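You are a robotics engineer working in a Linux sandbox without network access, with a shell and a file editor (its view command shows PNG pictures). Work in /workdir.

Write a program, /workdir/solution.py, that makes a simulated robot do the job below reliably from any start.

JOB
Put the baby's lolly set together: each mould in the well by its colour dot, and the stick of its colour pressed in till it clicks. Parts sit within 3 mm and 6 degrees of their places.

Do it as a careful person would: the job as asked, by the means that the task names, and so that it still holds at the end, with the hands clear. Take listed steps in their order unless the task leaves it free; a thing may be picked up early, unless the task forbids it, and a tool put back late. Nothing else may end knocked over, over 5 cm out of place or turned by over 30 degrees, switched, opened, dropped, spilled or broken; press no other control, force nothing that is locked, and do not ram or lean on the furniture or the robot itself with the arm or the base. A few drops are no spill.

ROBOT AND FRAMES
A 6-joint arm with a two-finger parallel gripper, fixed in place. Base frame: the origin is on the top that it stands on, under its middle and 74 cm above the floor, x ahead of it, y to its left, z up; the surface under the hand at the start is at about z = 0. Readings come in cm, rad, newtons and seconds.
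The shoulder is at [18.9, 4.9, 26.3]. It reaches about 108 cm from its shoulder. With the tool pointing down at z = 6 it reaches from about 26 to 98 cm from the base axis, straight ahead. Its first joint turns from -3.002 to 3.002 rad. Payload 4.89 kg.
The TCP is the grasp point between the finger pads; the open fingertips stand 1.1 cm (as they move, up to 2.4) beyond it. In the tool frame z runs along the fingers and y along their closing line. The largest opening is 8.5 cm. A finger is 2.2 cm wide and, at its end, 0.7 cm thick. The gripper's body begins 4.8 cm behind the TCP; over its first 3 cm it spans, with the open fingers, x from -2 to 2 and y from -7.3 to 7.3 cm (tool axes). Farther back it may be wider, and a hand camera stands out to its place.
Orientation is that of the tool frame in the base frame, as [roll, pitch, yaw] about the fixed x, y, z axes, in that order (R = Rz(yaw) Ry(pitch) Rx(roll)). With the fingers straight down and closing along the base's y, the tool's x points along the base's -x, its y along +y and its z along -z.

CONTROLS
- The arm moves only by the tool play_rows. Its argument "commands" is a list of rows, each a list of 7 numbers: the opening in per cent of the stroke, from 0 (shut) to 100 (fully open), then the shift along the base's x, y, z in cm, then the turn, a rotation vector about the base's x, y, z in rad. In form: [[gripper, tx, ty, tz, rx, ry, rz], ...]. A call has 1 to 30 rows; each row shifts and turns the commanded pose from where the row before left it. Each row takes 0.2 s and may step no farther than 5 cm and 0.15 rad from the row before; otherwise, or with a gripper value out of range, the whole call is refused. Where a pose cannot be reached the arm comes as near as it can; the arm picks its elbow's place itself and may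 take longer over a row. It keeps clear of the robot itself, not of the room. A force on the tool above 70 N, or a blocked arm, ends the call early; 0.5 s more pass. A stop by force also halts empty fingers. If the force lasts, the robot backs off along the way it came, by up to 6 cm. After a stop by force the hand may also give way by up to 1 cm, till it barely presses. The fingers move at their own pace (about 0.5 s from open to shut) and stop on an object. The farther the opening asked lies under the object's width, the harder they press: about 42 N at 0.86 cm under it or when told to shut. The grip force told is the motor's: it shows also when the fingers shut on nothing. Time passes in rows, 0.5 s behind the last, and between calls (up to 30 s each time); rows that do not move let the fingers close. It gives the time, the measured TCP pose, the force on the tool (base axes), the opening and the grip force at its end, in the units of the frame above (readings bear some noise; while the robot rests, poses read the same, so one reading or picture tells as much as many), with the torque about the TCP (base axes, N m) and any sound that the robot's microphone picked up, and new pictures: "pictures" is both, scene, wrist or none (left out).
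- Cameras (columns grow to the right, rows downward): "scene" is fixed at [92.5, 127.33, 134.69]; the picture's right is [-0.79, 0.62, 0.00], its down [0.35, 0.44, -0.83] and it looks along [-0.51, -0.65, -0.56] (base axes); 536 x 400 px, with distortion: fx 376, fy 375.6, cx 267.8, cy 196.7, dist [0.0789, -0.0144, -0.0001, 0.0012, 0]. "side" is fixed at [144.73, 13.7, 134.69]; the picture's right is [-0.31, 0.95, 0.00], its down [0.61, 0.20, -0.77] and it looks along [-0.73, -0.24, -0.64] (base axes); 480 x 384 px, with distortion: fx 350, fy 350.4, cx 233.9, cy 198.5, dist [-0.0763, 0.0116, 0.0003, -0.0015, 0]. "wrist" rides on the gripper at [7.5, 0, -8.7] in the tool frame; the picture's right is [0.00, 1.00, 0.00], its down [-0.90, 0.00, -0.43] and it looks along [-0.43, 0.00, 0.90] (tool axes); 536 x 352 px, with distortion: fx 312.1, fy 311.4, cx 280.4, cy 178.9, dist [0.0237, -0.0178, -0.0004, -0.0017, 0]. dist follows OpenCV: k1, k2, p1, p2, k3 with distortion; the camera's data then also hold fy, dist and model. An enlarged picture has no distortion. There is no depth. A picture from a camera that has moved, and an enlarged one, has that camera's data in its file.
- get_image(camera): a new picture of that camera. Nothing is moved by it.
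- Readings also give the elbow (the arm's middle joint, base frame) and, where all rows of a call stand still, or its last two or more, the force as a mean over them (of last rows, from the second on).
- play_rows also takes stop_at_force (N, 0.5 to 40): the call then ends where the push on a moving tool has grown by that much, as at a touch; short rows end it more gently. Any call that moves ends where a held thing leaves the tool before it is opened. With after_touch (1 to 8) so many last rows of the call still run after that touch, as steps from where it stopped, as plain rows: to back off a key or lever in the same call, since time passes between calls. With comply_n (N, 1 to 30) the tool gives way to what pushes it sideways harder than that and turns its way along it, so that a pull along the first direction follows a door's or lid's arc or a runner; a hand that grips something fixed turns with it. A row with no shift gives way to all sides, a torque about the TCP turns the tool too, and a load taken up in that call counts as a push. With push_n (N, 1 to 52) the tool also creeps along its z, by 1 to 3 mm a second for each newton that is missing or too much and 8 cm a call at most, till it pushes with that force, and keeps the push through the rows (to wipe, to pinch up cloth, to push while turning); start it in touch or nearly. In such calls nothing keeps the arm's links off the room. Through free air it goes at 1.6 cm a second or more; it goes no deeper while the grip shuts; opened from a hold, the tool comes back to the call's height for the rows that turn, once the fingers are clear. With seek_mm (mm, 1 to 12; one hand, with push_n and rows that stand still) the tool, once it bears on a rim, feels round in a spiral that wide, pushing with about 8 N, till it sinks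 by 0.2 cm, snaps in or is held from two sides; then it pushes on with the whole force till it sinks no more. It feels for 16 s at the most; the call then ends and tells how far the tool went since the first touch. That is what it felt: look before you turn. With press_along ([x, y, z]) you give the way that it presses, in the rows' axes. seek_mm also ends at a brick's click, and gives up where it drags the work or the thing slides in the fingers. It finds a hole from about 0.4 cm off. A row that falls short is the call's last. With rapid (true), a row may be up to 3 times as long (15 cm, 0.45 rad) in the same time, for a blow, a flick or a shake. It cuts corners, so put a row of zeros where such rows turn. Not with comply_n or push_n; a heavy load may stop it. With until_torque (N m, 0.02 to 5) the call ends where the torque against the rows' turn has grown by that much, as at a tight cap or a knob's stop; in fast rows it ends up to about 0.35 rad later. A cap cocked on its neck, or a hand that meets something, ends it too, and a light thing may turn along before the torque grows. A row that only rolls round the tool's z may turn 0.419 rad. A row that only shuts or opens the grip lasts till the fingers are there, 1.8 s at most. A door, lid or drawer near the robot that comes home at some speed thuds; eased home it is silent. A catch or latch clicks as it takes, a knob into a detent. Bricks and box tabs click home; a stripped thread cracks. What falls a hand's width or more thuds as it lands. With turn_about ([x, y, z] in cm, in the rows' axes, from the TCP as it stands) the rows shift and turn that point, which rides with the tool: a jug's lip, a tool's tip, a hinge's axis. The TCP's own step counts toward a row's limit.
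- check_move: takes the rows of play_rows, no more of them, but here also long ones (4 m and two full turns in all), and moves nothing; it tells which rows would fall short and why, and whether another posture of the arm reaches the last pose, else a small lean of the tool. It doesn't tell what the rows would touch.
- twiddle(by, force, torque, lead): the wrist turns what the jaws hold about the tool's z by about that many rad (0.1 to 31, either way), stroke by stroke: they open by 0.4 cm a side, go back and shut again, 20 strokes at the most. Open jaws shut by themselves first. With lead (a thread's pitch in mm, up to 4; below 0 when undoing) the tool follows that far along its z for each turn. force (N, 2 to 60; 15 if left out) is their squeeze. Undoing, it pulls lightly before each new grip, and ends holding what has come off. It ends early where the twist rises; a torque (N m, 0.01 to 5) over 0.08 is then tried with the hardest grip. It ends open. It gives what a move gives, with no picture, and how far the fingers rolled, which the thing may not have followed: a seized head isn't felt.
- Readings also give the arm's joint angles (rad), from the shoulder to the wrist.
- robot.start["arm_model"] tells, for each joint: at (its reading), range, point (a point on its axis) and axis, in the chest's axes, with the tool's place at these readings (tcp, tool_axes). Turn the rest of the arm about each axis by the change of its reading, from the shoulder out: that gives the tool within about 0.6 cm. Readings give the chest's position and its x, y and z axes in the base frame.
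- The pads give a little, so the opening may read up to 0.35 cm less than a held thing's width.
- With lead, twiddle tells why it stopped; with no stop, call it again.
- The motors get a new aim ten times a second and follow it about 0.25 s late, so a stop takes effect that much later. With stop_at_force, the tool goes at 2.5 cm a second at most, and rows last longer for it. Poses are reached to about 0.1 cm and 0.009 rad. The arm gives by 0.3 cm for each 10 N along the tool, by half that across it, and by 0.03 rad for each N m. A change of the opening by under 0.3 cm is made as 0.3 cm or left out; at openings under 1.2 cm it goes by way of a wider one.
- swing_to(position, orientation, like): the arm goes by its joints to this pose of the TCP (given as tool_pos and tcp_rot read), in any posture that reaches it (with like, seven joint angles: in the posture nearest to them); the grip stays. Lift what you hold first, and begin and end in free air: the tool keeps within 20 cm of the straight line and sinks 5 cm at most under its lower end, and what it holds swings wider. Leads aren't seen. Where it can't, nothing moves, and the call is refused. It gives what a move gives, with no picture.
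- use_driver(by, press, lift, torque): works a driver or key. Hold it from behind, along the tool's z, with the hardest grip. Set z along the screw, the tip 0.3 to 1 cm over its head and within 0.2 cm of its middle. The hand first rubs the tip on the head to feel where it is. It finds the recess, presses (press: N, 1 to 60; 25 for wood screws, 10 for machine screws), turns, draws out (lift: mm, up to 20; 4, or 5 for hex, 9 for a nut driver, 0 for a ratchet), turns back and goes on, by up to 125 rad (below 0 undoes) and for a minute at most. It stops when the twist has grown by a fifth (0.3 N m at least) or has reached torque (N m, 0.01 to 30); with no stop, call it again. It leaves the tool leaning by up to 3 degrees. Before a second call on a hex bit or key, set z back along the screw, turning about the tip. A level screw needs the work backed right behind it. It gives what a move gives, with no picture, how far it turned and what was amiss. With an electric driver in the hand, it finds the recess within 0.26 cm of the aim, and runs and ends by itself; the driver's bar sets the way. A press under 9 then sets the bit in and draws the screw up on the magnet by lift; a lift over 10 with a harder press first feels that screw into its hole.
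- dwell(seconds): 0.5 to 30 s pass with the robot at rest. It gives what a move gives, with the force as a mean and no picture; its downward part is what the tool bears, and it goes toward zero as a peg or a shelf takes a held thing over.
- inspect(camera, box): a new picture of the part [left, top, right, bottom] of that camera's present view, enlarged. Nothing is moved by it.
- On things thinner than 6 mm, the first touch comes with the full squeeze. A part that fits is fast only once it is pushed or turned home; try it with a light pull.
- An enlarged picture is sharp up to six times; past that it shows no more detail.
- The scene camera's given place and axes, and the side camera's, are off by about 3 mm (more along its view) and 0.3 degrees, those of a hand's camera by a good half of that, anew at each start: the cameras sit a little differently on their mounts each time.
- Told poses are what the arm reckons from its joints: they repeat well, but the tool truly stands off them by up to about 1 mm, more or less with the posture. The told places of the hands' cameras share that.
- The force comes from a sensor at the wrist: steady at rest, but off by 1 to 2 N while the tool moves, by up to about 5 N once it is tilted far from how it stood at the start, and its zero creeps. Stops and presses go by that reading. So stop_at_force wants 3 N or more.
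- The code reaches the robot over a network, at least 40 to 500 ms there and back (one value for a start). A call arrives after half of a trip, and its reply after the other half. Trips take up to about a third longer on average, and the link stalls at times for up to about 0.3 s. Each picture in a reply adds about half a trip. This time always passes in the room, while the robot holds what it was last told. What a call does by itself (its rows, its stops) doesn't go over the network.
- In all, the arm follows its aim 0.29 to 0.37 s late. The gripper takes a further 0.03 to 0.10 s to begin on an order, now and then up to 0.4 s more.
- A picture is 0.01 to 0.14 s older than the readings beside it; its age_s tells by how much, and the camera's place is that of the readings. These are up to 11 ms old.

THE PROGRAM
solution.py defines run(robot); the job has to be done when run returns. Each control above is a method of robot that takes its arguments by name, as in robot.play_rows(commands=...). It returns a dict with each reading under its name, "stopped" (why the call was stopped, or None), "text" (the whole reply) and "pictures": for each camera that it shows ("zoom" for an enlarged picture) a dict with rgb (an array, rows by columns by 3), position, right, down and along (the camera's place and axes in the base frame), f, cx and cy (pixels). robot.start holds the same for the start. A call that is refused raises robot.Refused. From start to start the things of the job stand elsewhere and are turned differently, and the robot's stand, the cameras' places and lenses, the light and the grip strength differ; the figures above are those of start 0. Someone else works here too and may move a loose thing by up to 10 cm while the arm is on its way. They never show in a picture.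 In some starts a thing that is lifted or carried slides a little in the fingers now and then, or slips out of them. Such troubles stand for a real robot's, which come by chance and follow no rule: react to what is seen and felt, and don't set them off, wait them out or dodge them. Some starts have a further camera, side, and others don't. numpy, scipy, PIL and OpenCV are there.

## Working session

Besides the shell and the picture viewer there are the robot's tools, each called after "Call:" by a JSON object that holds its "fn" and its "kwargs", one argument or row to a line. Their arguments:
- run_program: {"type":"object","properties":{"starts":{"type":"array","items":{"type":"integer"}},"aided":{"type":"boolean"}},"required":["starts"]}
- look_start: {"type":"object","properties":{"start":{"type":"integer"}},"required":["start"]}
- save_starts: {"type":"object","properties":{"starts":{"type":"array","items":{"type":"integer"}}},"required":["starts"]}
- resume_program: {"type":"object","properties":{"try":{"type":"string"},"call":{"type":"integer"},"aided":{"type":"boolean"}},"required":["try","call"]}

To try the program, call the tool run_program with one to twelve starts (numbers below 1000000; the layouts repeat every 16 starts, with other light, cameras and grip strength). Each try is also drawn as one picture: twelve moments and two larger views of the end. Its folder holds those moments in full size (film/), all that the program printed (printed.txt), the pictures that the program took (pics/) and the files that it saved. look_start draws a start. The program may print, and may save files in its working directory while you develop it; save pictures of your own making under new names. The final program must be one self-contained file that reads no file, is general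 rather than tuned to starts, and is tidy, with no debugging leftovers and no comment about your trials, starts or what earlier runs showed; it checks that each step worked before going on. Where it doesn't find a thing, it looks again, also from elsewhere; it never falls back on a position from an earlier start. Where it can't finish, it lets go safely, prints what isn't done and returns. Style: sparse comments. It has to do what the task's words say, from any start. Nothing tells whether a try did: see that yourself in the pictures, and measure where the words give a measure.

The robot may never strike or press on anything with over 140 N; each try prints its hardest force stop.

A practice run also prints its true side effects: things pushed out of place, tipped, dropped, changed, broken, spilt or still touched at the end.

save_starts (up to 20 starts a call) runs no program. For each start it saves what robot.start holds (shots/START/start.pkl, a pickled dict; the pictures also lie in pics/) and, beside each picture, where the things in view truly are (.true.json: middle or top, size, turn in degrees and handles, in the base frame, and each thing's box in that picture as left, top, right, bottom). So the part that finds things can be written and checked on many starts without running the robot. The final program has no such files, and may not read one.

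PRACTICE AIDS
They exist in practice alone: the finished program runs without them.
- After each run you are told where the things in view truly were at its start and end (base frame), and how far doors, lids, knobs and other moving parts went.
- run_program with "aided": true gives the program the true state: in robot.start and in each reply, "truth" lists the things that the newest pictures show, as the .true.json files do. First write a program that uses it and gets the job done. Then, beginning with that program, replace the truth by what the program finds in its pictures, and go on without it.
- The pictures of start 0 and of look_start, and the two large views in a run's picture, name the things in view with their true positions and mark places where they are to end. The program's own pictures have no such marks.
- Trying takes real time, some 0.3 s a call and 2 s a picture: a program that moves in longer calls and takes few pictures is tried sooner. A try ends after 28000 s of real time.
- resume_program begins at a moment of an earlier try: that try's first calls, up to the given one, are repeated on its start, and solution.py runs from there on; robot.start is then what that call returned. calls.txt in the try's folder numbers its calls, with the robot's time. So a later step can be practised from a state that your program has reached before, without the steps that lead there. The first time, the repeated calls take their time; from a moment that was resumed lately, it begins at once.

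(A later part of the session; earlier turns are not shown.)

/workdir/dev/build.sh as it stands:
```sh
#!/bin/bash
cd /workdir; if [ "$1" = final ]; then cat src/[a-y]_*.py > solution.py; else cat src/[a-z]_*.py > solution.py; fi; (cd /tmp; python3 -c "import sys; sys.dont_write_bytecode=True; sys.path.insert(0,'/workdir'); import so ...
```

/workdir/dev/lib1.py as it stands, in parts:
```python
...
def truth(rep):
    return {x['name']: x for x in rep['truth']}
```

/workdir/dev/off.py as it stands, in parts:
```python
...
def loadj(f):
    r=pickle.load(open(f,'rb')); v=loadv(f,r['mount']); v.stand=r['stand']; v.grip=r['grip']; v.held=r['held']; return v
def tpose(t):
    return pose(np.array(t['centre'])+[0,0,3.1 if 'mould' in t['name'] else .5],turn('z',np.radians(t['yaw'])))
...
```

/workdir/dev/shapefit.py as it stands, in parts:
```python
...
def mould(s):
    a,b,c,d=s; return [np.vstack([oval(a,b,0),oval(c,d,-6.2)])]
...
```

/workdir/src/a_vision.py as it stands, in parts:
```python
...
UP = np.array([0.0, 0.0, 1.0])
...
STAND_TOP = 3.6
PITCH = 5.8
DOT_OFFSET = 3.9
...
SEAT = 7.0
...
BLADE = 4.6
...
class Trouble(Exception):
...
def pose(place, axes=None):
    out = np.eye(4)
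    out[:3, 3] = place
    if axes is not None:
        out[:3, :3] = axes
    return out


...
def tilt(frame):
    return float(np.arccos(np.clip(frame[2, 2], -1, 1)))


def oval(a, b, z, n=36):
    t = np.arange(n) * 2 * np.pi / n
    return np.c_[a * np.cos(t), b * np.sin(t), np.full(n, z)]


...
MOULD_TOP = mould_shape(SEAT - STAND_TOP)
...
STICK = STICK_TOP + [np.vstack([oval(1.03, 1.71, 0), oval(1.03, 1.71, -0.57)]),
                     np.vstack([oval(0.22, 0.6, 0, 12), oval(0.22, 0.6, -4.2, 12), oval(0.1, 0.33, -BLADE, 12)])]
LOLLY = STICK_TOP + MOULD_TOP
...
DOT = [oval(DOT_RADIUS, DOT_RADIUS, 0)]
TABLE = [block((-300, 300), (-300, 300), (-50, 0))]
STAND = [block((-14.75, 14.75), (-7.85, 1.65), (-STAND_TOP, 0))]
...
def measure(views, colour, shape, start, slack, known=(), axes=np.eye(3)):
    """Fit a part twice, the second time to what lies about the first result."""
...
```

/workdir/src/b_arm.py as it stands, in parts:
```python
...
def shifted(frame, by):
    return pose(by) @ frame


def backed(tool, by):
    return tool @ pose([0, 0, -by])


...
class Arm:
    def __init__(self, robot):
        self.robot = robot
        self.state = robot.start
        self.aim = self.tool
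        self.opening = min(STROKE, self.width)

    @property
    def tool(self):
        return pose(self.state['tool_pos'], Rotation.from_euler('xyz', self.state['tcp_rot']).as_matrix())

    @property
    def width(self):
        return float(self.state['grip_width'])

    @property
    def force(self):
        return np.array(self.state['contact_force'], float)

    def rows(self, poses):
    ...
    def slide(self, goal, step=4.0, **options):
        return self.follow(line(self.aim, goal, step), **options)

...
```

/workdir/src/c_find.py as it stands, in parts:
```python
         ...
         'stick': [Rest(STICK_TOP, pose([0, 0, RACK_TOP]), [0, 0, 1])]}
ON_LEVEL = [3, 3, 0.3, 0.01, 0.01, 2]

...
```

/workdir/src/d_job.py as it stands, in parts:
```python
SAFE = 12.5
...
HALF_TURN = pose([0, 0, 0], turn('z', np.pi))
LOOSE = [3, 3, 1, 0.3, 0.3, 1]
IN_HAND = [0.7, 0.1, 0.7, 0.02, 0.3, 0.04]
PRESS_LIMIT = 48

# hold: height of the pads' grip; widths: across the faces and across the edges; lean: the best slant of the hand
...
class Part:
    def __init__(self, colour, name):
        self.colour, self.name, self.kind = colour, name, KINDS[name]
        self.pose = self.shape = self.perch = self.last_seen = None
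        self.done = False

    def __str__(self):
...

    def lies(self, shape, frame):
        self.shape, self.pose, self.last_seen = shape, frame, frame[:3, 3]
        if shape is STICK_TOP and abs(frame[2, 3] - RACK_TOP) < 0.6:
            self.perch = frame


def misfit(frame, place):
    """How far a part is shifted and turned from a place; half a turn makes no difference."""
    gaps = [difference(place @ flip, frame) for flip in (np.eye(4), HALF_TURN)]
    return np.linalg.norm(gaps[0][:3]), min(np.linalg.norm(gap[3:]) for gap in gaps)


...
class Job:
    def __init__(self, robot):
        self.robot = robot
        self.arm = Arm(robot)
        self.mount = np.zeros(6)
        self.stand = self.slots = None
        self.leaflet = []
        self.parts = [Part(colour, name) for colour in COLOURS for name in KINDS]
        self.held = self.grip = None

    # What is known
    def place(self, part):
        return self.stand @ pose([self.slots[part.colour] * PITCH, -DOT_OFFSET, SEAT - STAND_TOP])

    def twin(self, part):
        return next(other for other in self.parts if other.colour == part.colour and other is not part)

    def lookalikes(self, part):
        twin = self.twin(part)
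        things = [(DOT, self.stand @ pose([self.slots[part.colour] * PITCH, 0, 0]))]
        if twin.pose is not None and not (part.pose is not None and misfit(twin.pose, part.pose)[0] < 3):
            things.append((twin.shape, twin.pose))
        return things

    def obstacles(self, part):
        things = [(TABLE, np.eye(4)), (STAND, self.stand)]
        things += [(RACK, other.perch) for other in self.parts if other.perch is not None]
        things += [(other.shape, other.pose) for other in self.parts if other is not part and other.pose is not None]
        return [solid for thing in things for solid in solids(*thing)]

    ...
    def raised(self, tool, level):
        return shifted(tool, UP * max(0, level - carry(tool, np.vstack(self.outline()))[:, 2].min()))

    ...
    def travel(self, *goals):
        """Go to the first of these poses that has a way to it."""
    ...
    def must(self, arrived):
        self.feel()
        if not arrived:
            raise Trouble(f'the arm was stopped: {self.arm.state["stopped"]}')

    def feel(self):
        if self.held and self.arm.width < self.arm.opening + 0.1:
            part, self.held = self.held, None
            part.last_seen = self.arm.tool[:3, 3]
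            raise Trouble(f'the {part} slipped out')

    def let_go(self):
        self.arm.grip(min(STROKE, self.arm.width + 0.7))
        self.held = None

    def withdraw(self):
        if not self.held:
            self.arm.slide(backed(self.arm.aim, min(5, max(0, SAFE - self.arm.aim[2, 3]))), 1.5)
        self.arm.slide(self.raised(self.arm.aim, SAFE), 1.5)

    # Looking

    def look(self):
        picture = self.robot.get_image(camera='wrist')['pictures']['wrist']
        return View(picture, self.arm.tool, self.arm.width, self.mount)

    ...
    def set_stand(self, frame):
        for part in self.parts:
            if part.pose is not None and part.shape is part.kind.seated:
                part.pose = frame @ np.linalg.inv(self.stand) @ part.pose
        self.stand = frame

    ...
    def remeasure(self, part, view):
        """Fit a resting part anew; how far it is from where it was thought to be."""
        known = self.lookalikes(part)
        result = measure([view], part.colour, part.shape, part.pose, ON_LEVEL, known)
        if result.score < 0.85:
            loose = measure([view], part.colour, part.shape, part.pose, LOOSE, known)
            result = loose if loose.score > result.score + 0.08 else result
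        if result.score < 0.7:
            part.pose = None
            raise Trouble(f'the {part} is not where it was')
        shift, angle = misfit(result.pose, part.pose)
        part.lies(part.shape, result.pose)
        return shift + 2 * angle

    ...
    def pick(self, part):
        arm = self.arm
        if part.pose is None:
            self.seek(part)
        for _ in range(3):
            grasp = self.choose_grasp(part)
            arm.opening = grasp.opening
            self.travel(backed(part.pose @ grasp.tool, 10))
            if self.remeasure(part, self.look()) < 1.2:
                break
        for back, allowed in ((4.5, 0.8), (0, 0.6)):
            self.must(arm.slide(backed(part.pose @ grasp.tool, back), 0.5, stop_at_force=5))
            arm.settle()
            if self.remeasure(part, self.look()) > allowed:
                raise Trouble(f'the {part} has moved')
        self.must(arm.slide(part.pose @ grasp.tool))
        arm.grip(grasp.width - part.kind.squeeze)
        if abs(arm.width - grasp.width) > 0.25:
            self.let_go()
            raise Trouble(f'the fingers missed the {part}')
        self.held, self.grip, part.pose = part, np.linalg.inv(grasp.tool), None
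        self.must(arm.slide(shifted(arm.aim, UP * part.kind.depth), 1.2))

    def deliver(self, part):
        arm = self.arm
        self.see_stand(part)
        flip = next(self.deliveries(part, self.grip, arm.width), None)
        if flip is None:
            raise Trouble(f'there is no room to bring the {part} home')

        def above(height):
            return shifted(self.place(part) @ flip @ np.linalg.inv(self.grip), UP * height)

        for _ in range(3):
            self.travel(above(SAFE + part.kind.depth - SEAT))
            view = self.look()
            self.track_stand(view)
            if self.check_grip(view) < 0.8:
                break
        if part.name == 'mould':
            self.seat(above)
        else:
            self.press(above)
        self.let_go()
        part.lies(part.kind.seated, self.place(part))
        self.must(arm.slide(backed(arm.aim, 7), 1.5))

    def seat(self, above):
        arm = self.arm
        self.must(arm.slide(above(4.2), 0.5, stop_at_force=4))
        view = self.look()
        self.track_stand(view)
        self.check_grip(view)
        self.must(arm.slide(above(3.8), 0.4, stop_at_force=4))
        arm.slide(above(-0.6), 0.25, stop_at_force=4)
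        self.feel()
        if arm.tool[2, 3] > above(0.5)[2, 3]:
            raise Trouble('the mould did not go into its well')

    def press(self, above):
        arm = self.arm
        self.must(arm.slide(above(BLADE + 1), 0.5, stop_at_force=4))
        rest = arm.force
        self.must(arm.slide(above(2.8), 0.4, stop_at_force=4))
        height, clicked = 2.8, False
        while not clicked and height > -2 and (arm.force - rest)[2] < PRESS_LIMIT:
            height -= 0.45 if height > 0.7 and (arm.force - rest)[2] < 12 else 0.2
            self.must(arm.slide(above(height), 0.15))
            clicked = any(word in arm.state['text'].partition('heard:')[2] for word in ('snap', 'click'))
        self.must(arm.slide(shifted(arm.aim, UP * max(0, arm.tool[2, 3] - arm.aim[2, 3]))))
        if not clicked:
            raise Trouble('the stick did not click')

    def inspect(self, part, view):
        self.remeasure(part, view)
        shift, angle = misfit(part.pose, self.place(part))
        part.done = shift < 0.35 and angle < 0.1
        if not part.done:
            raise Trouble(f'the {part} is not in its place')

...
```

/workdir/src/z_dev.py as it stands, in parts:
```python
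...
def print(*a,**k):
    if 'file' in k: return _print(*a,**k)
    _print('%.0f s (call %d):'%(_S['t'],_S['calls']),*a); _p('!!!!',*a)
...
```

View /tmp/a.png

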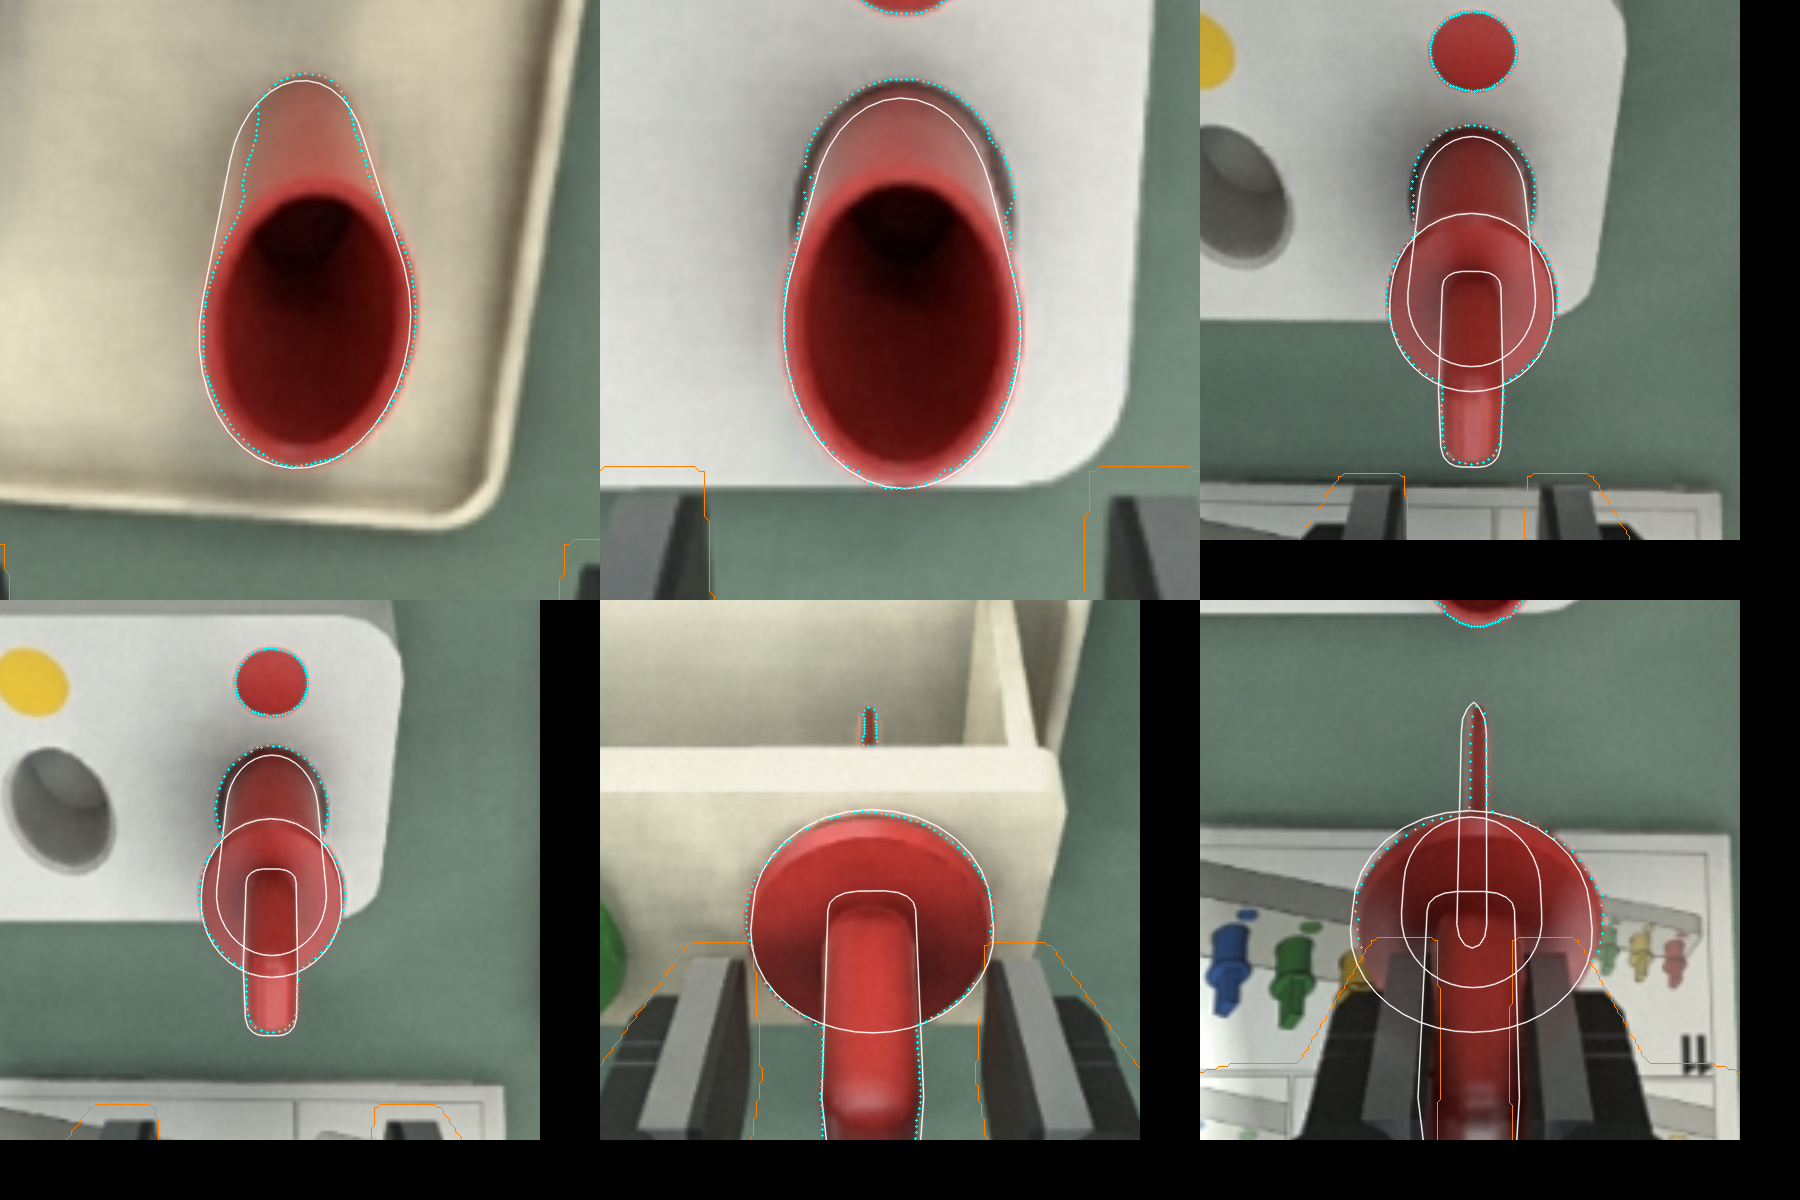

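```bash
cd /workdir; python3 - <<'EOF'
def sub(f,*pairs):
    s=open(f).read()
    for a,b in pairs:
        assert a in s,a
        s=s.replace(a,b)
    open(f,'w').write(s)
sub('src/a_vision.py',("oval(0.22, 0.6, 0, 12), oval(0.22, 0.6, -4.2, 12), oval(0.1, 0.33, -BLADE, 12)","oval(0.14, 0.6, 0, 12), oval(0.14, 0.6, -4.2, 12), oval(0.1, 0.33, -BLADE, 12)"),
 ("TABLE = [","WELL = [oval(1.55, 2.2, STAND_TOP - SEAT)]\nTABLE = ["))
sub('src/c_find.py',("ON_LEVEL = [3, 3, 0.3, 0.01, 0.01, 2]","ON_LEVEL = [3, 3, 0.15, 0.002, 0.002, 2]"))
sub('src/d_job.py',
("LOOSE = [","SEATED = [3, 3, 0.02, 0.002, 0.002, 2]\nLOOSE = ["),
("""        if twin.pose is not None and not (part.pose is not None and misfit(twin.pose, part.pose)[0] < 3):
            things.append((twin.shape, twin.pose))
""","""        if part.seated or twin.seated:
            things.append((WELL, self.place(part)))
        if twin.pose is not None and not (part.seated and twin.seated):
            things.append((twin.shape, twin.pose))
"""),
("""    def lies(self""","""    @property
    def seated(self):
        return self.pose is not None and self.shape is self.kind.seated

    def lies(self"""),
("if part.pose is not None and part.shape is part.kind.seated:","if part.seated:"),
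("part.shape, part.pose, ON_LEVEL, known)","part.shape, part.pose, SEATED if part.seated else ON_LEVEL, known)"),
("        self.held = self.grip = None\n","        self.held = self.grip = self.origin = None\n"),
("""        self.held, self.grip, part.pose = part, np.linalg.inv(grasp.tool), None
        self.must(arm.slide(shifted(arm.aim, UP * part.kind.depth), 1.2))

    def deliver(self, part):
        arm = self.arm
""","""        self.held, self.grip, self.origin, part.pose = part, np.linalg.inv(grasp.tool), part.pose, None

    def set_down(self, shape, frame):
        part = self.held
        self.let_go()
        part.lies(shape, frame)
        self.must(self.arm.slide(backed(self.arm.aim, 7), 1.5))

    def put_back(self):
        goal = self.origin @ np.linalg.inv(self.grip)
        self.travel(self.raised(goal, SAFE))
        self.arm.slide(goal, 0.4, stop_at_force=4)
        self.feel()
        self.set_down(self.held.shape, self.arm.tool @ self.grip)

    def deliver(self, part):
        arm = self.arm
        self.must(arm.slide(self.raised(arm.aim, SAFE), 1.5))
"""),
("""        if part.name == 'mould':
            self.seat(above)
        else:
            self.press(above)
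        self.let_go()
        part.lies(part.kind.seated, self.place(part))
        self.must(arm.slide(backed(arm.aim, 7), 1.5))
""","""        if part.name == 'mould':
            self.seat(above)
        else:
            self.must(arm.slide(above(BLADE + 1), 0.5, stop_at_force=4))
            self.must(arm.slide(above(ENGAGED), 0.4, stop_at_force=4))
            self.press(ENGAGED)
"""),
("""            raise Trouble('the mould did not go into its well')
""","""            raise Trouble('the mould did not go into its well')
        self.set_down(MOULD_TOP, self.place(self.held))
"""),
("""    def press(self, above):
        arm = self.arm
        self.must(arm.slide(above(BLADE + 1), 0.5, stop_at_force=4))
        rest = arm.force
        self.must(arm.slide(above(2.8), 0.4, stop_at_force=4))
        height, clicked = 2.8, False
        while not clicked and height > -2 and (arm.force - rest)[2] < PRESS_LIMIT:
            height -= 0.45 if height > 0.7 and (arm.force - rest)[2] < 12 else 0.2
            self.must(arm.slide(above(height), 0.15))
            clicked = any(word in arm.state['text'].partition('heard:')[2] for word in ('snap', 'click'))
        self.must(arm.slide(shifted(arm.aim, UP * max(0, arm.tool[2, 3] - arm.aim[2, 3]))))
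        if not clicked:
            raise Trouble('the stick did not click')
""","""    def press(self, height):
        \"\"\"Push the held stick down, step by step, till it clicks. Drawing it back would lift the mould.\"\"\"
        arm, part = self.arm, self.held
        rest, push = arm.force[2], 0
        while not part.clicked and height > -2.5 and push < PRESS_LIMIT:
            step = 0.45 if height > 0.7 and push < 12 else 0.2
            height -= step
            self.must(arm.slide(shifted(arm.aim, -step * UP), 0.15))
            push = arm.force[2] - rest
            part.clicked = any(word in arm.state['text'].partition('heard:')[2] for word in ('snap', 'click'))
        self.must(arm.slide(shifted(arm.aim, UP * max(0, arm.tool[2, 3] - arm.aim[2, 3]))))
        self.set_down(LOLLY, self.place(part))
        if not part.clicked:
            raise Trouble('the stick did not click')
"""),
("        self.done = False\n","        self.done = self.clicked = False\n"),
("PRESS_LIMIT = 48\n","ENGAGED = 2.8\nPRESS_LIMIT = 48\n"),
("""                if not self.held:
                    self.pick(part)
                self.deliver(part)
                return self.inspect(part, self.look())
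            except Trouble as trouble:
                print(f'{part}: {trouble}')
                self.withdraw()
""","""                started = part.seated and part.name == 'stick'
                if not self.held:
                    self.pick(part)
                if started:
                    self.press(0.7)
                else:
                    self.deliver(part)
                return self.inspect(part, self.look())
            except Trouble as trouble:
                print(f'{part}: {trouble}')
                self.withdraw()
                if part.clicked:
                    break
        if self.held:
            self.put_back()
"""),
("part.done = shift < 0.35 and angle < 0.1","part.done = shift < 0.3 and angle < 0.1"),
("things += [(other.shape, other.pose) for other in self.parts if other is not part and other.pose is not None]","things += [(other.shape, other.pose) for other in self.parts if other is not part and other.pose is not None]"),
)
EOF
cat > /tmp/t.py <<'EOF'
exec(open('/workdir/dev/off.py').read())
D='/workdir/runs/010_start0/'
for n,name,shape in ((18,'mould',MOULD_TOP),(24,'stick',LOLLY),(25,'stick',LOLLY),(26,'stick',LOLLY),(27,'stick',LOLLY)):
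    v=loadj(D+'v%03d.pkl'%n); T=tpose(v.truth['red lolly '+name]); P=v.stand@pose([2*PITCH,-DOT_OFFSET,3.4])
    for sl in (SEATED,LOOSE):
        f=measure([v],'red',shape,P,sl,[(WELL,P),(DOT,v.stand@pose([2*PITCH,0,0]))]); print(n,f.pose[:3,3]-T[:3,3],f.pose[:3,3]-P[:3,3],np.degrees(tilt(f.pose)).round(1),round(f.score,2))
EOF
python3 /tmp/t.py; dev/build.sh
```

```text
18 [0.   0.05 0.  ] [0.01 0.09 0.  ] 0.0 0.98
18 [0.01 0.07 0.02] [0.02 0.11 0.02] 6.5 0.98
24 [0.02 0.14 0.  ] [0.03 0.16 0.  ] 0.0 0.99
24 [0.01 0.28 0.12] [0.03 0.3  0.12] 1.0 0.99
25 [0.02 0.14 0.  ] [0.04 0.16 0.  ] 0.0 0.99
25 [0.02 0.37 0.22] [0.04 0.4  0.22] 1.7 0.99
26 [0.02 0.14 0.  ] [0.04 0.16 0.  ] 0.0 0.99
26 [0.02 0.18 0.03] [0.03 0.2  0.03] 0.5 0.99
27 [ 0.02  0.09 -0.01] [ 0.04  0.11 -0.01] 0.0 0.98
27 [ 0.01 -0.04 -0.09] [ 0.03 -0.02 -0.09] 0.3 0.97
1154 solution.py
```

```bash
cd /workdir; ls; ls src dev runs; wc -l src/*; cat dev/build.sh
```

```text
dev
pics
runs
shots
solution.py
src
start0
dev:
build.sh
colstat.py
geo.py
lib0.py
lib1.py
mont.py
off.py
p_survey.py
seg.py
shapefit.py
t1.py
t2.py
t3.py

runs:
002_start9
003_start0
004_start0
005_start0
006_start0
007_start0
009_start0
009_start1
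009_start10
009_start11
009_start15
009_start19
009_start4
009_start9
010_start0

src:
a_vision.py
b_arm.py
c_find.py
d_job.py
z_dev.py
  358 src/a_vision.py
  146 src/b_arm.py
  125 src/c_find.py
  452 src/d_job.py
   73 src/z_dev.py
 1154 total
#!/bin/bash
cd /workdir; if [ "$1" = final ]; then cat src/[a-y]_*.py > solution.py; else cat src/[a-z]_*.py > solution.py; fi; (cd /tmp; python3 -c "import sys; sys.dont_write_bytecode=True; sys.path.insert(0,'/workdir'); import solution"); wc -l solution.py
```

```bash
cd /workdir; cat src/a_vision.py
```

```text
"""Put the lolly set together: each mould into the well at its dot, then its stick till it clicks.

Lengths are in cm. A part's pose is a 4 x 4 matrix; its origin lies in the plane where stick and
mould meet, with z towards the handle and y along the oval's long axis.
"""
import itertools
from collections import namedtuple

import cv2
import numpy as np
from scipy.ndimage import gaussian_filter1d, map_coordinates
from scipy.optimize import least_squares
from scipy.spatial import ConvexHull
from scipy.spatial.transform import Rotation

UP = np.array([0.0, 0.0, 1.0])
CAMERA = np.array([7.5, 0.0, -8.7])
CAMERA_TILT = 0.444
STROKE = 8.5

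STAND_TOP = 3.6
PITCH = 5.8
DOT_OFFSET = 3.9
DOT_RADIUS = 0.85
SEAT = 7.0
MOULD_HEIGHT = 6.2
BLADE = 4.6
HANDLE_TOP = 3.6
CAP = 0.4
TRAY_FLOOR = 0.4
RACK_TOP = 5.6
LEAFLET_LENGTH, LEAFLET_DEPTH, LEAFLET_HEIGHT = 42.0, 19.3, 26.5

# hue, its tolerance, saturation that is surely the colour, saturation that may be
COLOURS = {'red': (0, 17, 0.36, 0.22), 'yellow': (48, 14, 0.46, 0.42), 'green': (114, 30, 0.29, 0.22),
           'blue': (217, 18, 0.38, 0.2), 'purple': (278, 38, 0.24, 0.1)}


class Trouble(Exception):
    pass


def wrap(angle):
    return (angle + np.pi) % (2 * np.pi) - np.pi


def turn(axis, angle):
    return Rotation.from_euler(axis, angle).as_matrix()


def pose(place, axes=None):
    out = np.eye(4)
    out[:3, 3] = place
    if axes is not None:
        out[:3, :3] = axes
    return out


def carry(frame, points):
    return np.asarray(points, float) @ frame[:3, :3].T + frame[:3, 3]


def difference(start, end):
    """Shift and rotation vector that lead from one pose to another."""
    return np.r_[end[:3, 3] - start[:3, 3], Rotation.from_matrix(end[:3, :3] @ start[:3, :3].T).as_rotvec()]


def heading(vector):
    return float(np.arctan2(vector[1], vector[0]))


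def tilt(frame):
    return float(np.arccos(np.clip(frame[2, 2], -1, 1)))


def oval(a, b, z, n=36):
    t = np.arange(n) * 2 * np.pi / n
    return np.c_[a * np.cos(t), b * np.sin(t), np.full(n, z)]


def block(xs, ys, zs):
    return np.array(list(itertools.product(xs, ys, zs)), float)


def handle_shape(a=0.6, b=1.29, r=0.42):
    ball = block(*[(0, 0.45, 1)] * 3)
    ball = ball[ball.max(1) == 1]
    ball *= r / np.linalg.norm(ball, axis=1)[:, None]
    corner = np.vstack([ball + [a - r, b - r, HANDLE_TOP - r], ball[ball[:, 2] == 0] + [a - r, b - r, CAP]])
    return np.vstack([corner * sign for sign in block((-1, 1), (-1, 1), (1,))])


def mould_shape(depth):
    share = depth / MOULD_HEIGHT
    return [np.vstack([oval(1.37, 2.02, 0), oval(1.37 - 0.21 * share, 2.02 - 0.29 * share, -depth)])]


# A shape is a list of convex pieces.
MOULD = mould_shape(MOULD_HEIGHT)
MOULD_TOP = mould_shape(SEAT - STAND_TOP)
STICK_TOP = [np.vstack([oval(1.73, 2.44, 0), oval(1.73, 2.44, CAP)]), handle_shape()]
STICK = STICK_TOP + [np.vstack([oval(1.03, 1.71, 0), oval(1.03, 1.71, -0.57)]),
                     np.vstack([oval(0.14, 0.6, 0, 12), oval(0.14, 0.6, -4.2, 12), oval(0.1, 0.33, -BLADE, 12)])]
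LOLLY = STICK_TOP + MOULD_TOP
MOUTH = [oval(1.17, 1.82, 0)]
DOT = [oval(DOT_RADIUS, DOT_RADIUS, 0)]
WELL = [oval(1.55, 2.2, STAND_TOP - SEAT)]
TABLE = [block((-300, 300), (-300, 300), (-50, 0))]
STAND = [block((-14.75, 14.75), (-7.85, 1.65), (-STAND_TOP, 0))]
RACK = [block((-3.6, 3.6), (-2.8, 2.8), (-RACK_TOP, 0))]
LEAFLET = [np.vstack([block((-1, 1), (-1, 1), (0,)), block((-1, 1), (0,), (2,))])
           * [LEAFLET_LENGTH, LEAFLET_DEPTH, LEAFLET_HEIGHT] / 2]


def fingertip(width):
    """How far the fingertips stand beyond the TCP."""
    return float(np.sqrt(5.715 ** 2 - (width / 2 - 0.6) ** 2) - 3.315)


def finger_shape(width):
    y, z = width / 2, fingertip(width)
    pad = np.vstack([block((-1.1, 1.1), (y, y + 0.75), (z,)), block((-1.1, 1.1), (y, y + 1.5), (z - 3.8,))])
    link = np.vstack([block((-1.4, 1.4), (y + 0.5, y + 1.9), (z - 3.2,)),
                      block((-1.95, 1.95), (y + 0.25, y + 3.6), (z - 4.8, z - 6.5))])
    return [piece * [1, side, 1] for piece in (pad, link) for side in (-1, 1)]


def colour_masks(rgb):
    image = cv2.GaussianBlur(rgb.astype(np.float32), (0, 0), 0.8) / 255
    hue, sat, val = cv2.split(cv2.cvtColor(image, cv2.COLOR_RGB2HSV))
    masks = {}
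    for name, (middle, spread, sure, maybe) in COLOURS.items():
        fits = (np.abs((hue - middle + 180) % 360 - 180) < spread) & (sat * val > 0.035)
        strength = sat
        if name == 'green':
            strength = 1 - image[..., 2] / (image[..., 1] + 1e-3)
        if name == 'yellow':
            strength = sat + np.clip(val - 0.8, 0, 0.16)
        _, regions = cv2.connectedComponents((fits & (strength > maybe)).astype(np.uint8))
        seeds = np.bincount(regions[fits & (strength > sure) & (sat * val > 0.08)], minlength=regions.max() + 1)
        seeds[0] = 0
        masks[name] = (seeds >= 6)[regions].astype(np.uint8)
    return masks


def grow(mask, pixels):
    return cv2.dilate(mask, cv2.getStructuringElement(cv2.MORPH_ELLIPSE, (2 * pixels + 1,) * 2))


Blob = namedtuple('Blob', 'contour middle area edge')


class View:
    """A wrist picture as a pinhole view; mount is the correction of the camera's told place."""

    def __init__(self, picture, tool, width, mount):
        self.f = float(picture['f'])
        self.centre = np.array([picture['cx'], picture['cy']], float)
        self.rgb = np.ascontiguousarray(picture['rgb'])
        if picture.get('dist') is not None:
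            ideal = np.array([[self.f, 0, self.centre[0]], [0, self.f, self.centre[1]], [0, 0, 1]])
            real = ideal.copy()
            real[1, 1] = picture.get('fy', self.f)
            maps = cv2.initUndistortRectifyMap(real, np.array(picture['dist'], float), None, ideal,
                                               self.rgb.shape[1::-1], cv2.CV_32FC1)
            self.rgb = cv2.remap(self.rgb, *maps, cv2.INTER_CUBIC, borderMode=cv2.BORDER_REPLICATE)
        self.told = pose(picture['position'], np.array([picture[k] for k in ('right', 'down', 'along')]).T)
        self.tool = tool
        self.remount(mount)
        self.fingers = grow(self.draw(finger_shape(width), tool), round(self.f / 150))
        self.masks = colour_masks(self.rgb)
        self.found = {}

    def remount(self, mount):
        frame = self.told @ pose(mount[:3], Rotation.from_rotvec(mount[3:]).as_matrix())
        self.axes, self.place = frame[:3, :3], frame[:3, 3]

    def project(self, points):
        local = (np.asarray(points, float) - self.place) @ self.axes
        return self.centre + self.f * local[..., :2] / np.maximum(local[..., 2:], 0.5)

    def ray(self, pixels):
        flat = (np.asarray(pixels, float) - self.centre) / self.f
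        return np.concatenate([flat, np.ones_like(flat[..., :1])], -1) @ self.axes.T

    def on_level(self, pixels, z):
        ray = self.ray(pixels)
        return self.place + ray * (z - self.place[2]) / np.minimum(ray[..., 2:], -0.05)

    def lookup(self, image, pixels, outside):
        u, v = np.round(pixels).astype(int).T
        inside = (u >= 2) & (v >= 2) & (u < image.shape[1] - 2) & (v < image.shape[0] - 2)
        return np.where(inside, image[v * inside, u * inside], outside)

    def shows(self, point):
        return not self.lookup(self.fingers, self.project([point]), 1)[0]

    def draw(self, shape, frame):
        mask = np.zeros(self.rgb.shape[:2], np.uint8)
        for piece in shape:
            corners = np.clip(self.project(carry(frame, piece)), -4000, 4000)
            cv2.fillConvexPoly(mask, cv2.convexHull(np.int32(corners * 8)), 1, shift=3)
        return mask

    def cover(self, colour):
        """Where the fingers or parts of other colours may hide a part."""
        return self.fingers | np.any([m for name, m in self.masks.items() if name != colour], 0)

    def blobs(self, colour):
        if colour not in self.found:
            contours, _ = cv2.findContours(self.masks[colour], cv2.RETR_EXTERNAL, cv2.CHAIN_APPROX_NONE)
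            cover = self.cover(colour)
            self.found[colour] = [Blob(c, c[:, 0].mean(0), cv2.contourArea(c), self.true_edge(c, cover))
                                  for c in contours if cv2.contourArea(c) > 20]
        return self.found[colour]

    def true_edge(self, contour, cover):
        """Points of a contour, moved onto the step in colour; those without one are left out."""
        line = gaussian_filter1d(contour[:, 0].astype(float), 1.5, axis=0, mode='wrap')
        along = np.roll(line, -2, 0) - np.roll(line, 2, 0)
        normal = along[:, ::-1] * [-1, 1] / (np.linalg.norm(along, axis=1)[:, None] + 1e-9)
        every = 1 + len(line) // 200
        line, normal = line[::every], normal[::every]
        across = line[:, None] + normal[:, None] * np.arange(-3, 3.6, 0.5)[:, None]
        profile = np.stack([map_coordinates(self.rgb[..., k], [across[..., 1], across[..., 0]], float, 1, 'nearest')
                            for k in range(3)], -1)
        outer = profile[:, -2:].mean(1)
        step = profile[:, :2].mean(1) - outer
        size = np.linalg.norm(step, axis=1) + 1e-6
        share = np.clip(np.einsum('ijk,ik->ij', profile - outer[:, None], step) / size[:, None] ** 2, 0, 1)
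        points = line + normal * (share.sum(1) * 0.5 - 3.25)[:, None]
        return points[(size > 22) & (self.lookup(cover, line + 3 * normal, 1) == 0)]


def outline_error(view, shape, frame, points):
    """Signed distances in pixels from points to a shape's outline, and their slopes with its pose."""
    best = np.full(len(points), np.inf)
    normals, touch = np.zeros((len(points), 2)), np.zeros((len(points), 3))
    for piece in shape:
        solid = carry(frame, piece)
        flat = view.project(solid)
        hull = cv2.convexHull(flat.astype(np.float32), returnPoints=False)[:, 0]
        after = np.roll(hull, -1)
        side = flat[after] - flat[hull]
        length = np.linalg.norm(side, axis=1) + 1e-9
        normal = side[:, ::-1] * [1, -1] / length[:, None]
        gaps = points @ normal.T - (normal * flat[hull]).sum(1)
        k = gaps.argmax(1)
        gap = gaps[np.arange(len(points)), k]
        share = np.clip(((points - flat[hull[k]]) * side[k]).sum(1) / length[k] ** 2, 0, 1)[:, None]
        nearer = gap < best
        best[nearer] = gap[nearer]
        normals[nearer] = normal[k][nearer]
        touch[nearer] = (solid[hull[k]] * (1 - share) + solid[after[k]] * share)[nearer]
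    local = (touch - view.place) @ view.axes
    depth = np.maximum(local[:, 2:], 0.5)
    slope = np.c_[normals, -(normals * local[:, :2] / depth).sum(1)] @ view.axes.T * view.f / depth
    return best, np.c_[slope, np.cross(touch - frame[:3, 3], slope)]


Fit = namedtuple('Fit', 'pose score')


class Sighting:
    """What a view shows of one colour about a place, without the known things of that colour."""

    def __init__(self, view, colour, shape, frame, known=()):
        self.view = view
        self.cover = view.cover(colour)
        others = np.zeros_like(self.cover)
        for other in known:
            others |= grow(view.draw(*other), round(view.f / 110))
        self.cover |= others
        expected = view.draw(shape, frame)
        self.mask = np.zeros_like(expected)
        edges = [np.zeros((0, 2))]
        for blob in view.blobs(colour):
            filled = cv2.drawContours(np.zeros_like(expected), [blob.contour], -1, 1, -1)
            if (filled & expected).sum() > 0.12 * min(blob.area, expected.sum()):
                self.mask |= filled
                edges.append(blob.edge)
        edge = np.vstack(edges)
        self.edge = edge[view.lookup(others, edge, 1) == 0]
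        self.scale = view.f / np.linalg.norm(frame[:3, 3] - view.place)
        self.mouth = np.zeros((0, 2))

    def add_mouth(self, frame):
        """Trace the near half of a mould's mouth, where its dark inside meets the rim."""
        eye = carry(np.linalg.inv(frame), self.view.place)
        if eye[2] < 0.3 * np.linalg.norm(eye) or self.scale < 12:
            return
        rim = MOUTH[0][MOUTH[0] @ eye > 0]
        outward = rim / np.linalg.norm(rim, axis=1)[:, None]
        pixels = self.view.project(carry(frame, rim[:, None] + outward[:, None] * np.arange(-0.6, 0.6, 0.02)[:, None]))
        at = [pixels[..., 1], pixels[..., 0]]
        light = map_coordinates(self.view.rgb.max(2), at, float, 1, 'nearest')
        solid = cv2.erode(self.mask & ~self.view.fingers, np.ones((5, 5), np.uint8))
        rise = gaussian_filter1d(light, 2, axis=1, order=1) * map_coordinates(solid, at, float, 0)
        self.mouth = pixels[np.arange(len(rim)), rise.argmax(1)][rise.max(1) > 1.5]

    def agreement(self, shape, frame):
        drawn = self.view.draw(shape, frame)
        free = 1 - self.cover
        if len(self.edge) < 8 or (drawn & free).sum() < 20:
            return 0.0
        overlap = (drawn & self.mask & free).sum() / ((drawn | self.mask) & free).sum()
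        error = outline_error(self.view, shape, frame, self.edge)[0]
        return float(overlap + np.mean(np.abs(error) < max(1.2, 0.1 * self.scale))) / 2


def fit(sightings, shape, start, slack, axes=np.eye(3), rounds=14, guess=None):
    """The pose whose outlines match best; slack is its give from start, in shift and turn about the axes."""
    used = [(s, outline, points) for s in sightings
            for outline, points in ((shape, s.edge), (MOUTH, s.mouth)) if len(points) >= 6]
    basis = np.kron(np.eye(2), axes)
    stiffness = np.diag(1 / np.asarray(slack, float) ** 2)
    frame = start if guess is None else guess
    for reach in np.geomspace(1.0, 0.04, rounds) if used else ():
        normal, pull = stiffness.copy(), -stiffness @ basis.T @ difference(start, frame)
        for s, outline, points in used:
            error, slope = outline_error(s.view, outline, frame, points)
            slope = slope @ basis
            noise = max(0.5, reach * s.scale)
            weight = min(1, 30 / len(error)) / max(0.5, 0.04 * s.scale) ** 2 / (1 + (error / (2 * noise)) ** 2) ** 2
            normal += slope.T @ (slope * weight[:, None])
            pull += slope.T @ (weight * error)
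        step = np.linalg.solve(normal + np.diag([1, 1, 1, 20, 20, 20]), pull)
        step /= max(1, np.linalg.norm(step[:3]) / 1.5, np.linalg.norm(step[3:]) / 0.3)
        step = basis @ step
        frame = pose(frame[:3, 3] + step[:3], Rotation.from_rotvec(step[3:]).as_matrix() @ frame[:3, :3])
    scores = [s.agreement(shape, frame) for s in sightings]
    return Fit(frame, float(np.mean(scores)) if scores else 0.0)


def measure(views, colour, shape, start, slack, known=(), axes=np.eye(3)):
    """Fit a part twice, the second time to what lies about the first result."""
    result = fit([Sighting(v, colour, shape, start, known) for v in views], shape, start, slack, axes)
    sightings = [Sighting(v, colour, shape, result.pose, known) for v in views]
    if shape is MOULD or shape is MOULD_TOP:
        for s in sightings:
            s.add_mouth(result.pose)
    return fit(sightings, shape, start, slack, axes, guess=result.pose)


def dots_in(view):
    """Round spots of a dot's size at the level of the stand's top."""
    spots = []
    for colour in COLOURS:
        for blob in view.blobs(colour):
            if len(blob.edge) < 12:
                continue
            rim = view.on_level(blob.edge, STAND_TOP)[:, :2]
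            mean = rim.mean(0)
            x, y, c = np.linalg.lstsq(np.c_[2 * (rim - mean), np.ones(len(rim))], ((rim - mean) ** 2).sum(1), None)[0]
            radii = np.linalg.norm(rim - mean - [x, y], axis=1)
            if abs(radii.mean() - DOT_RADIUS) < 0.13 and radii.std() < 0.05 and np.hypot(x, y) < 0.35:
                spots.append((colour, np.r_[mean + [x, y], STAND_TOP]))
    return spots
```

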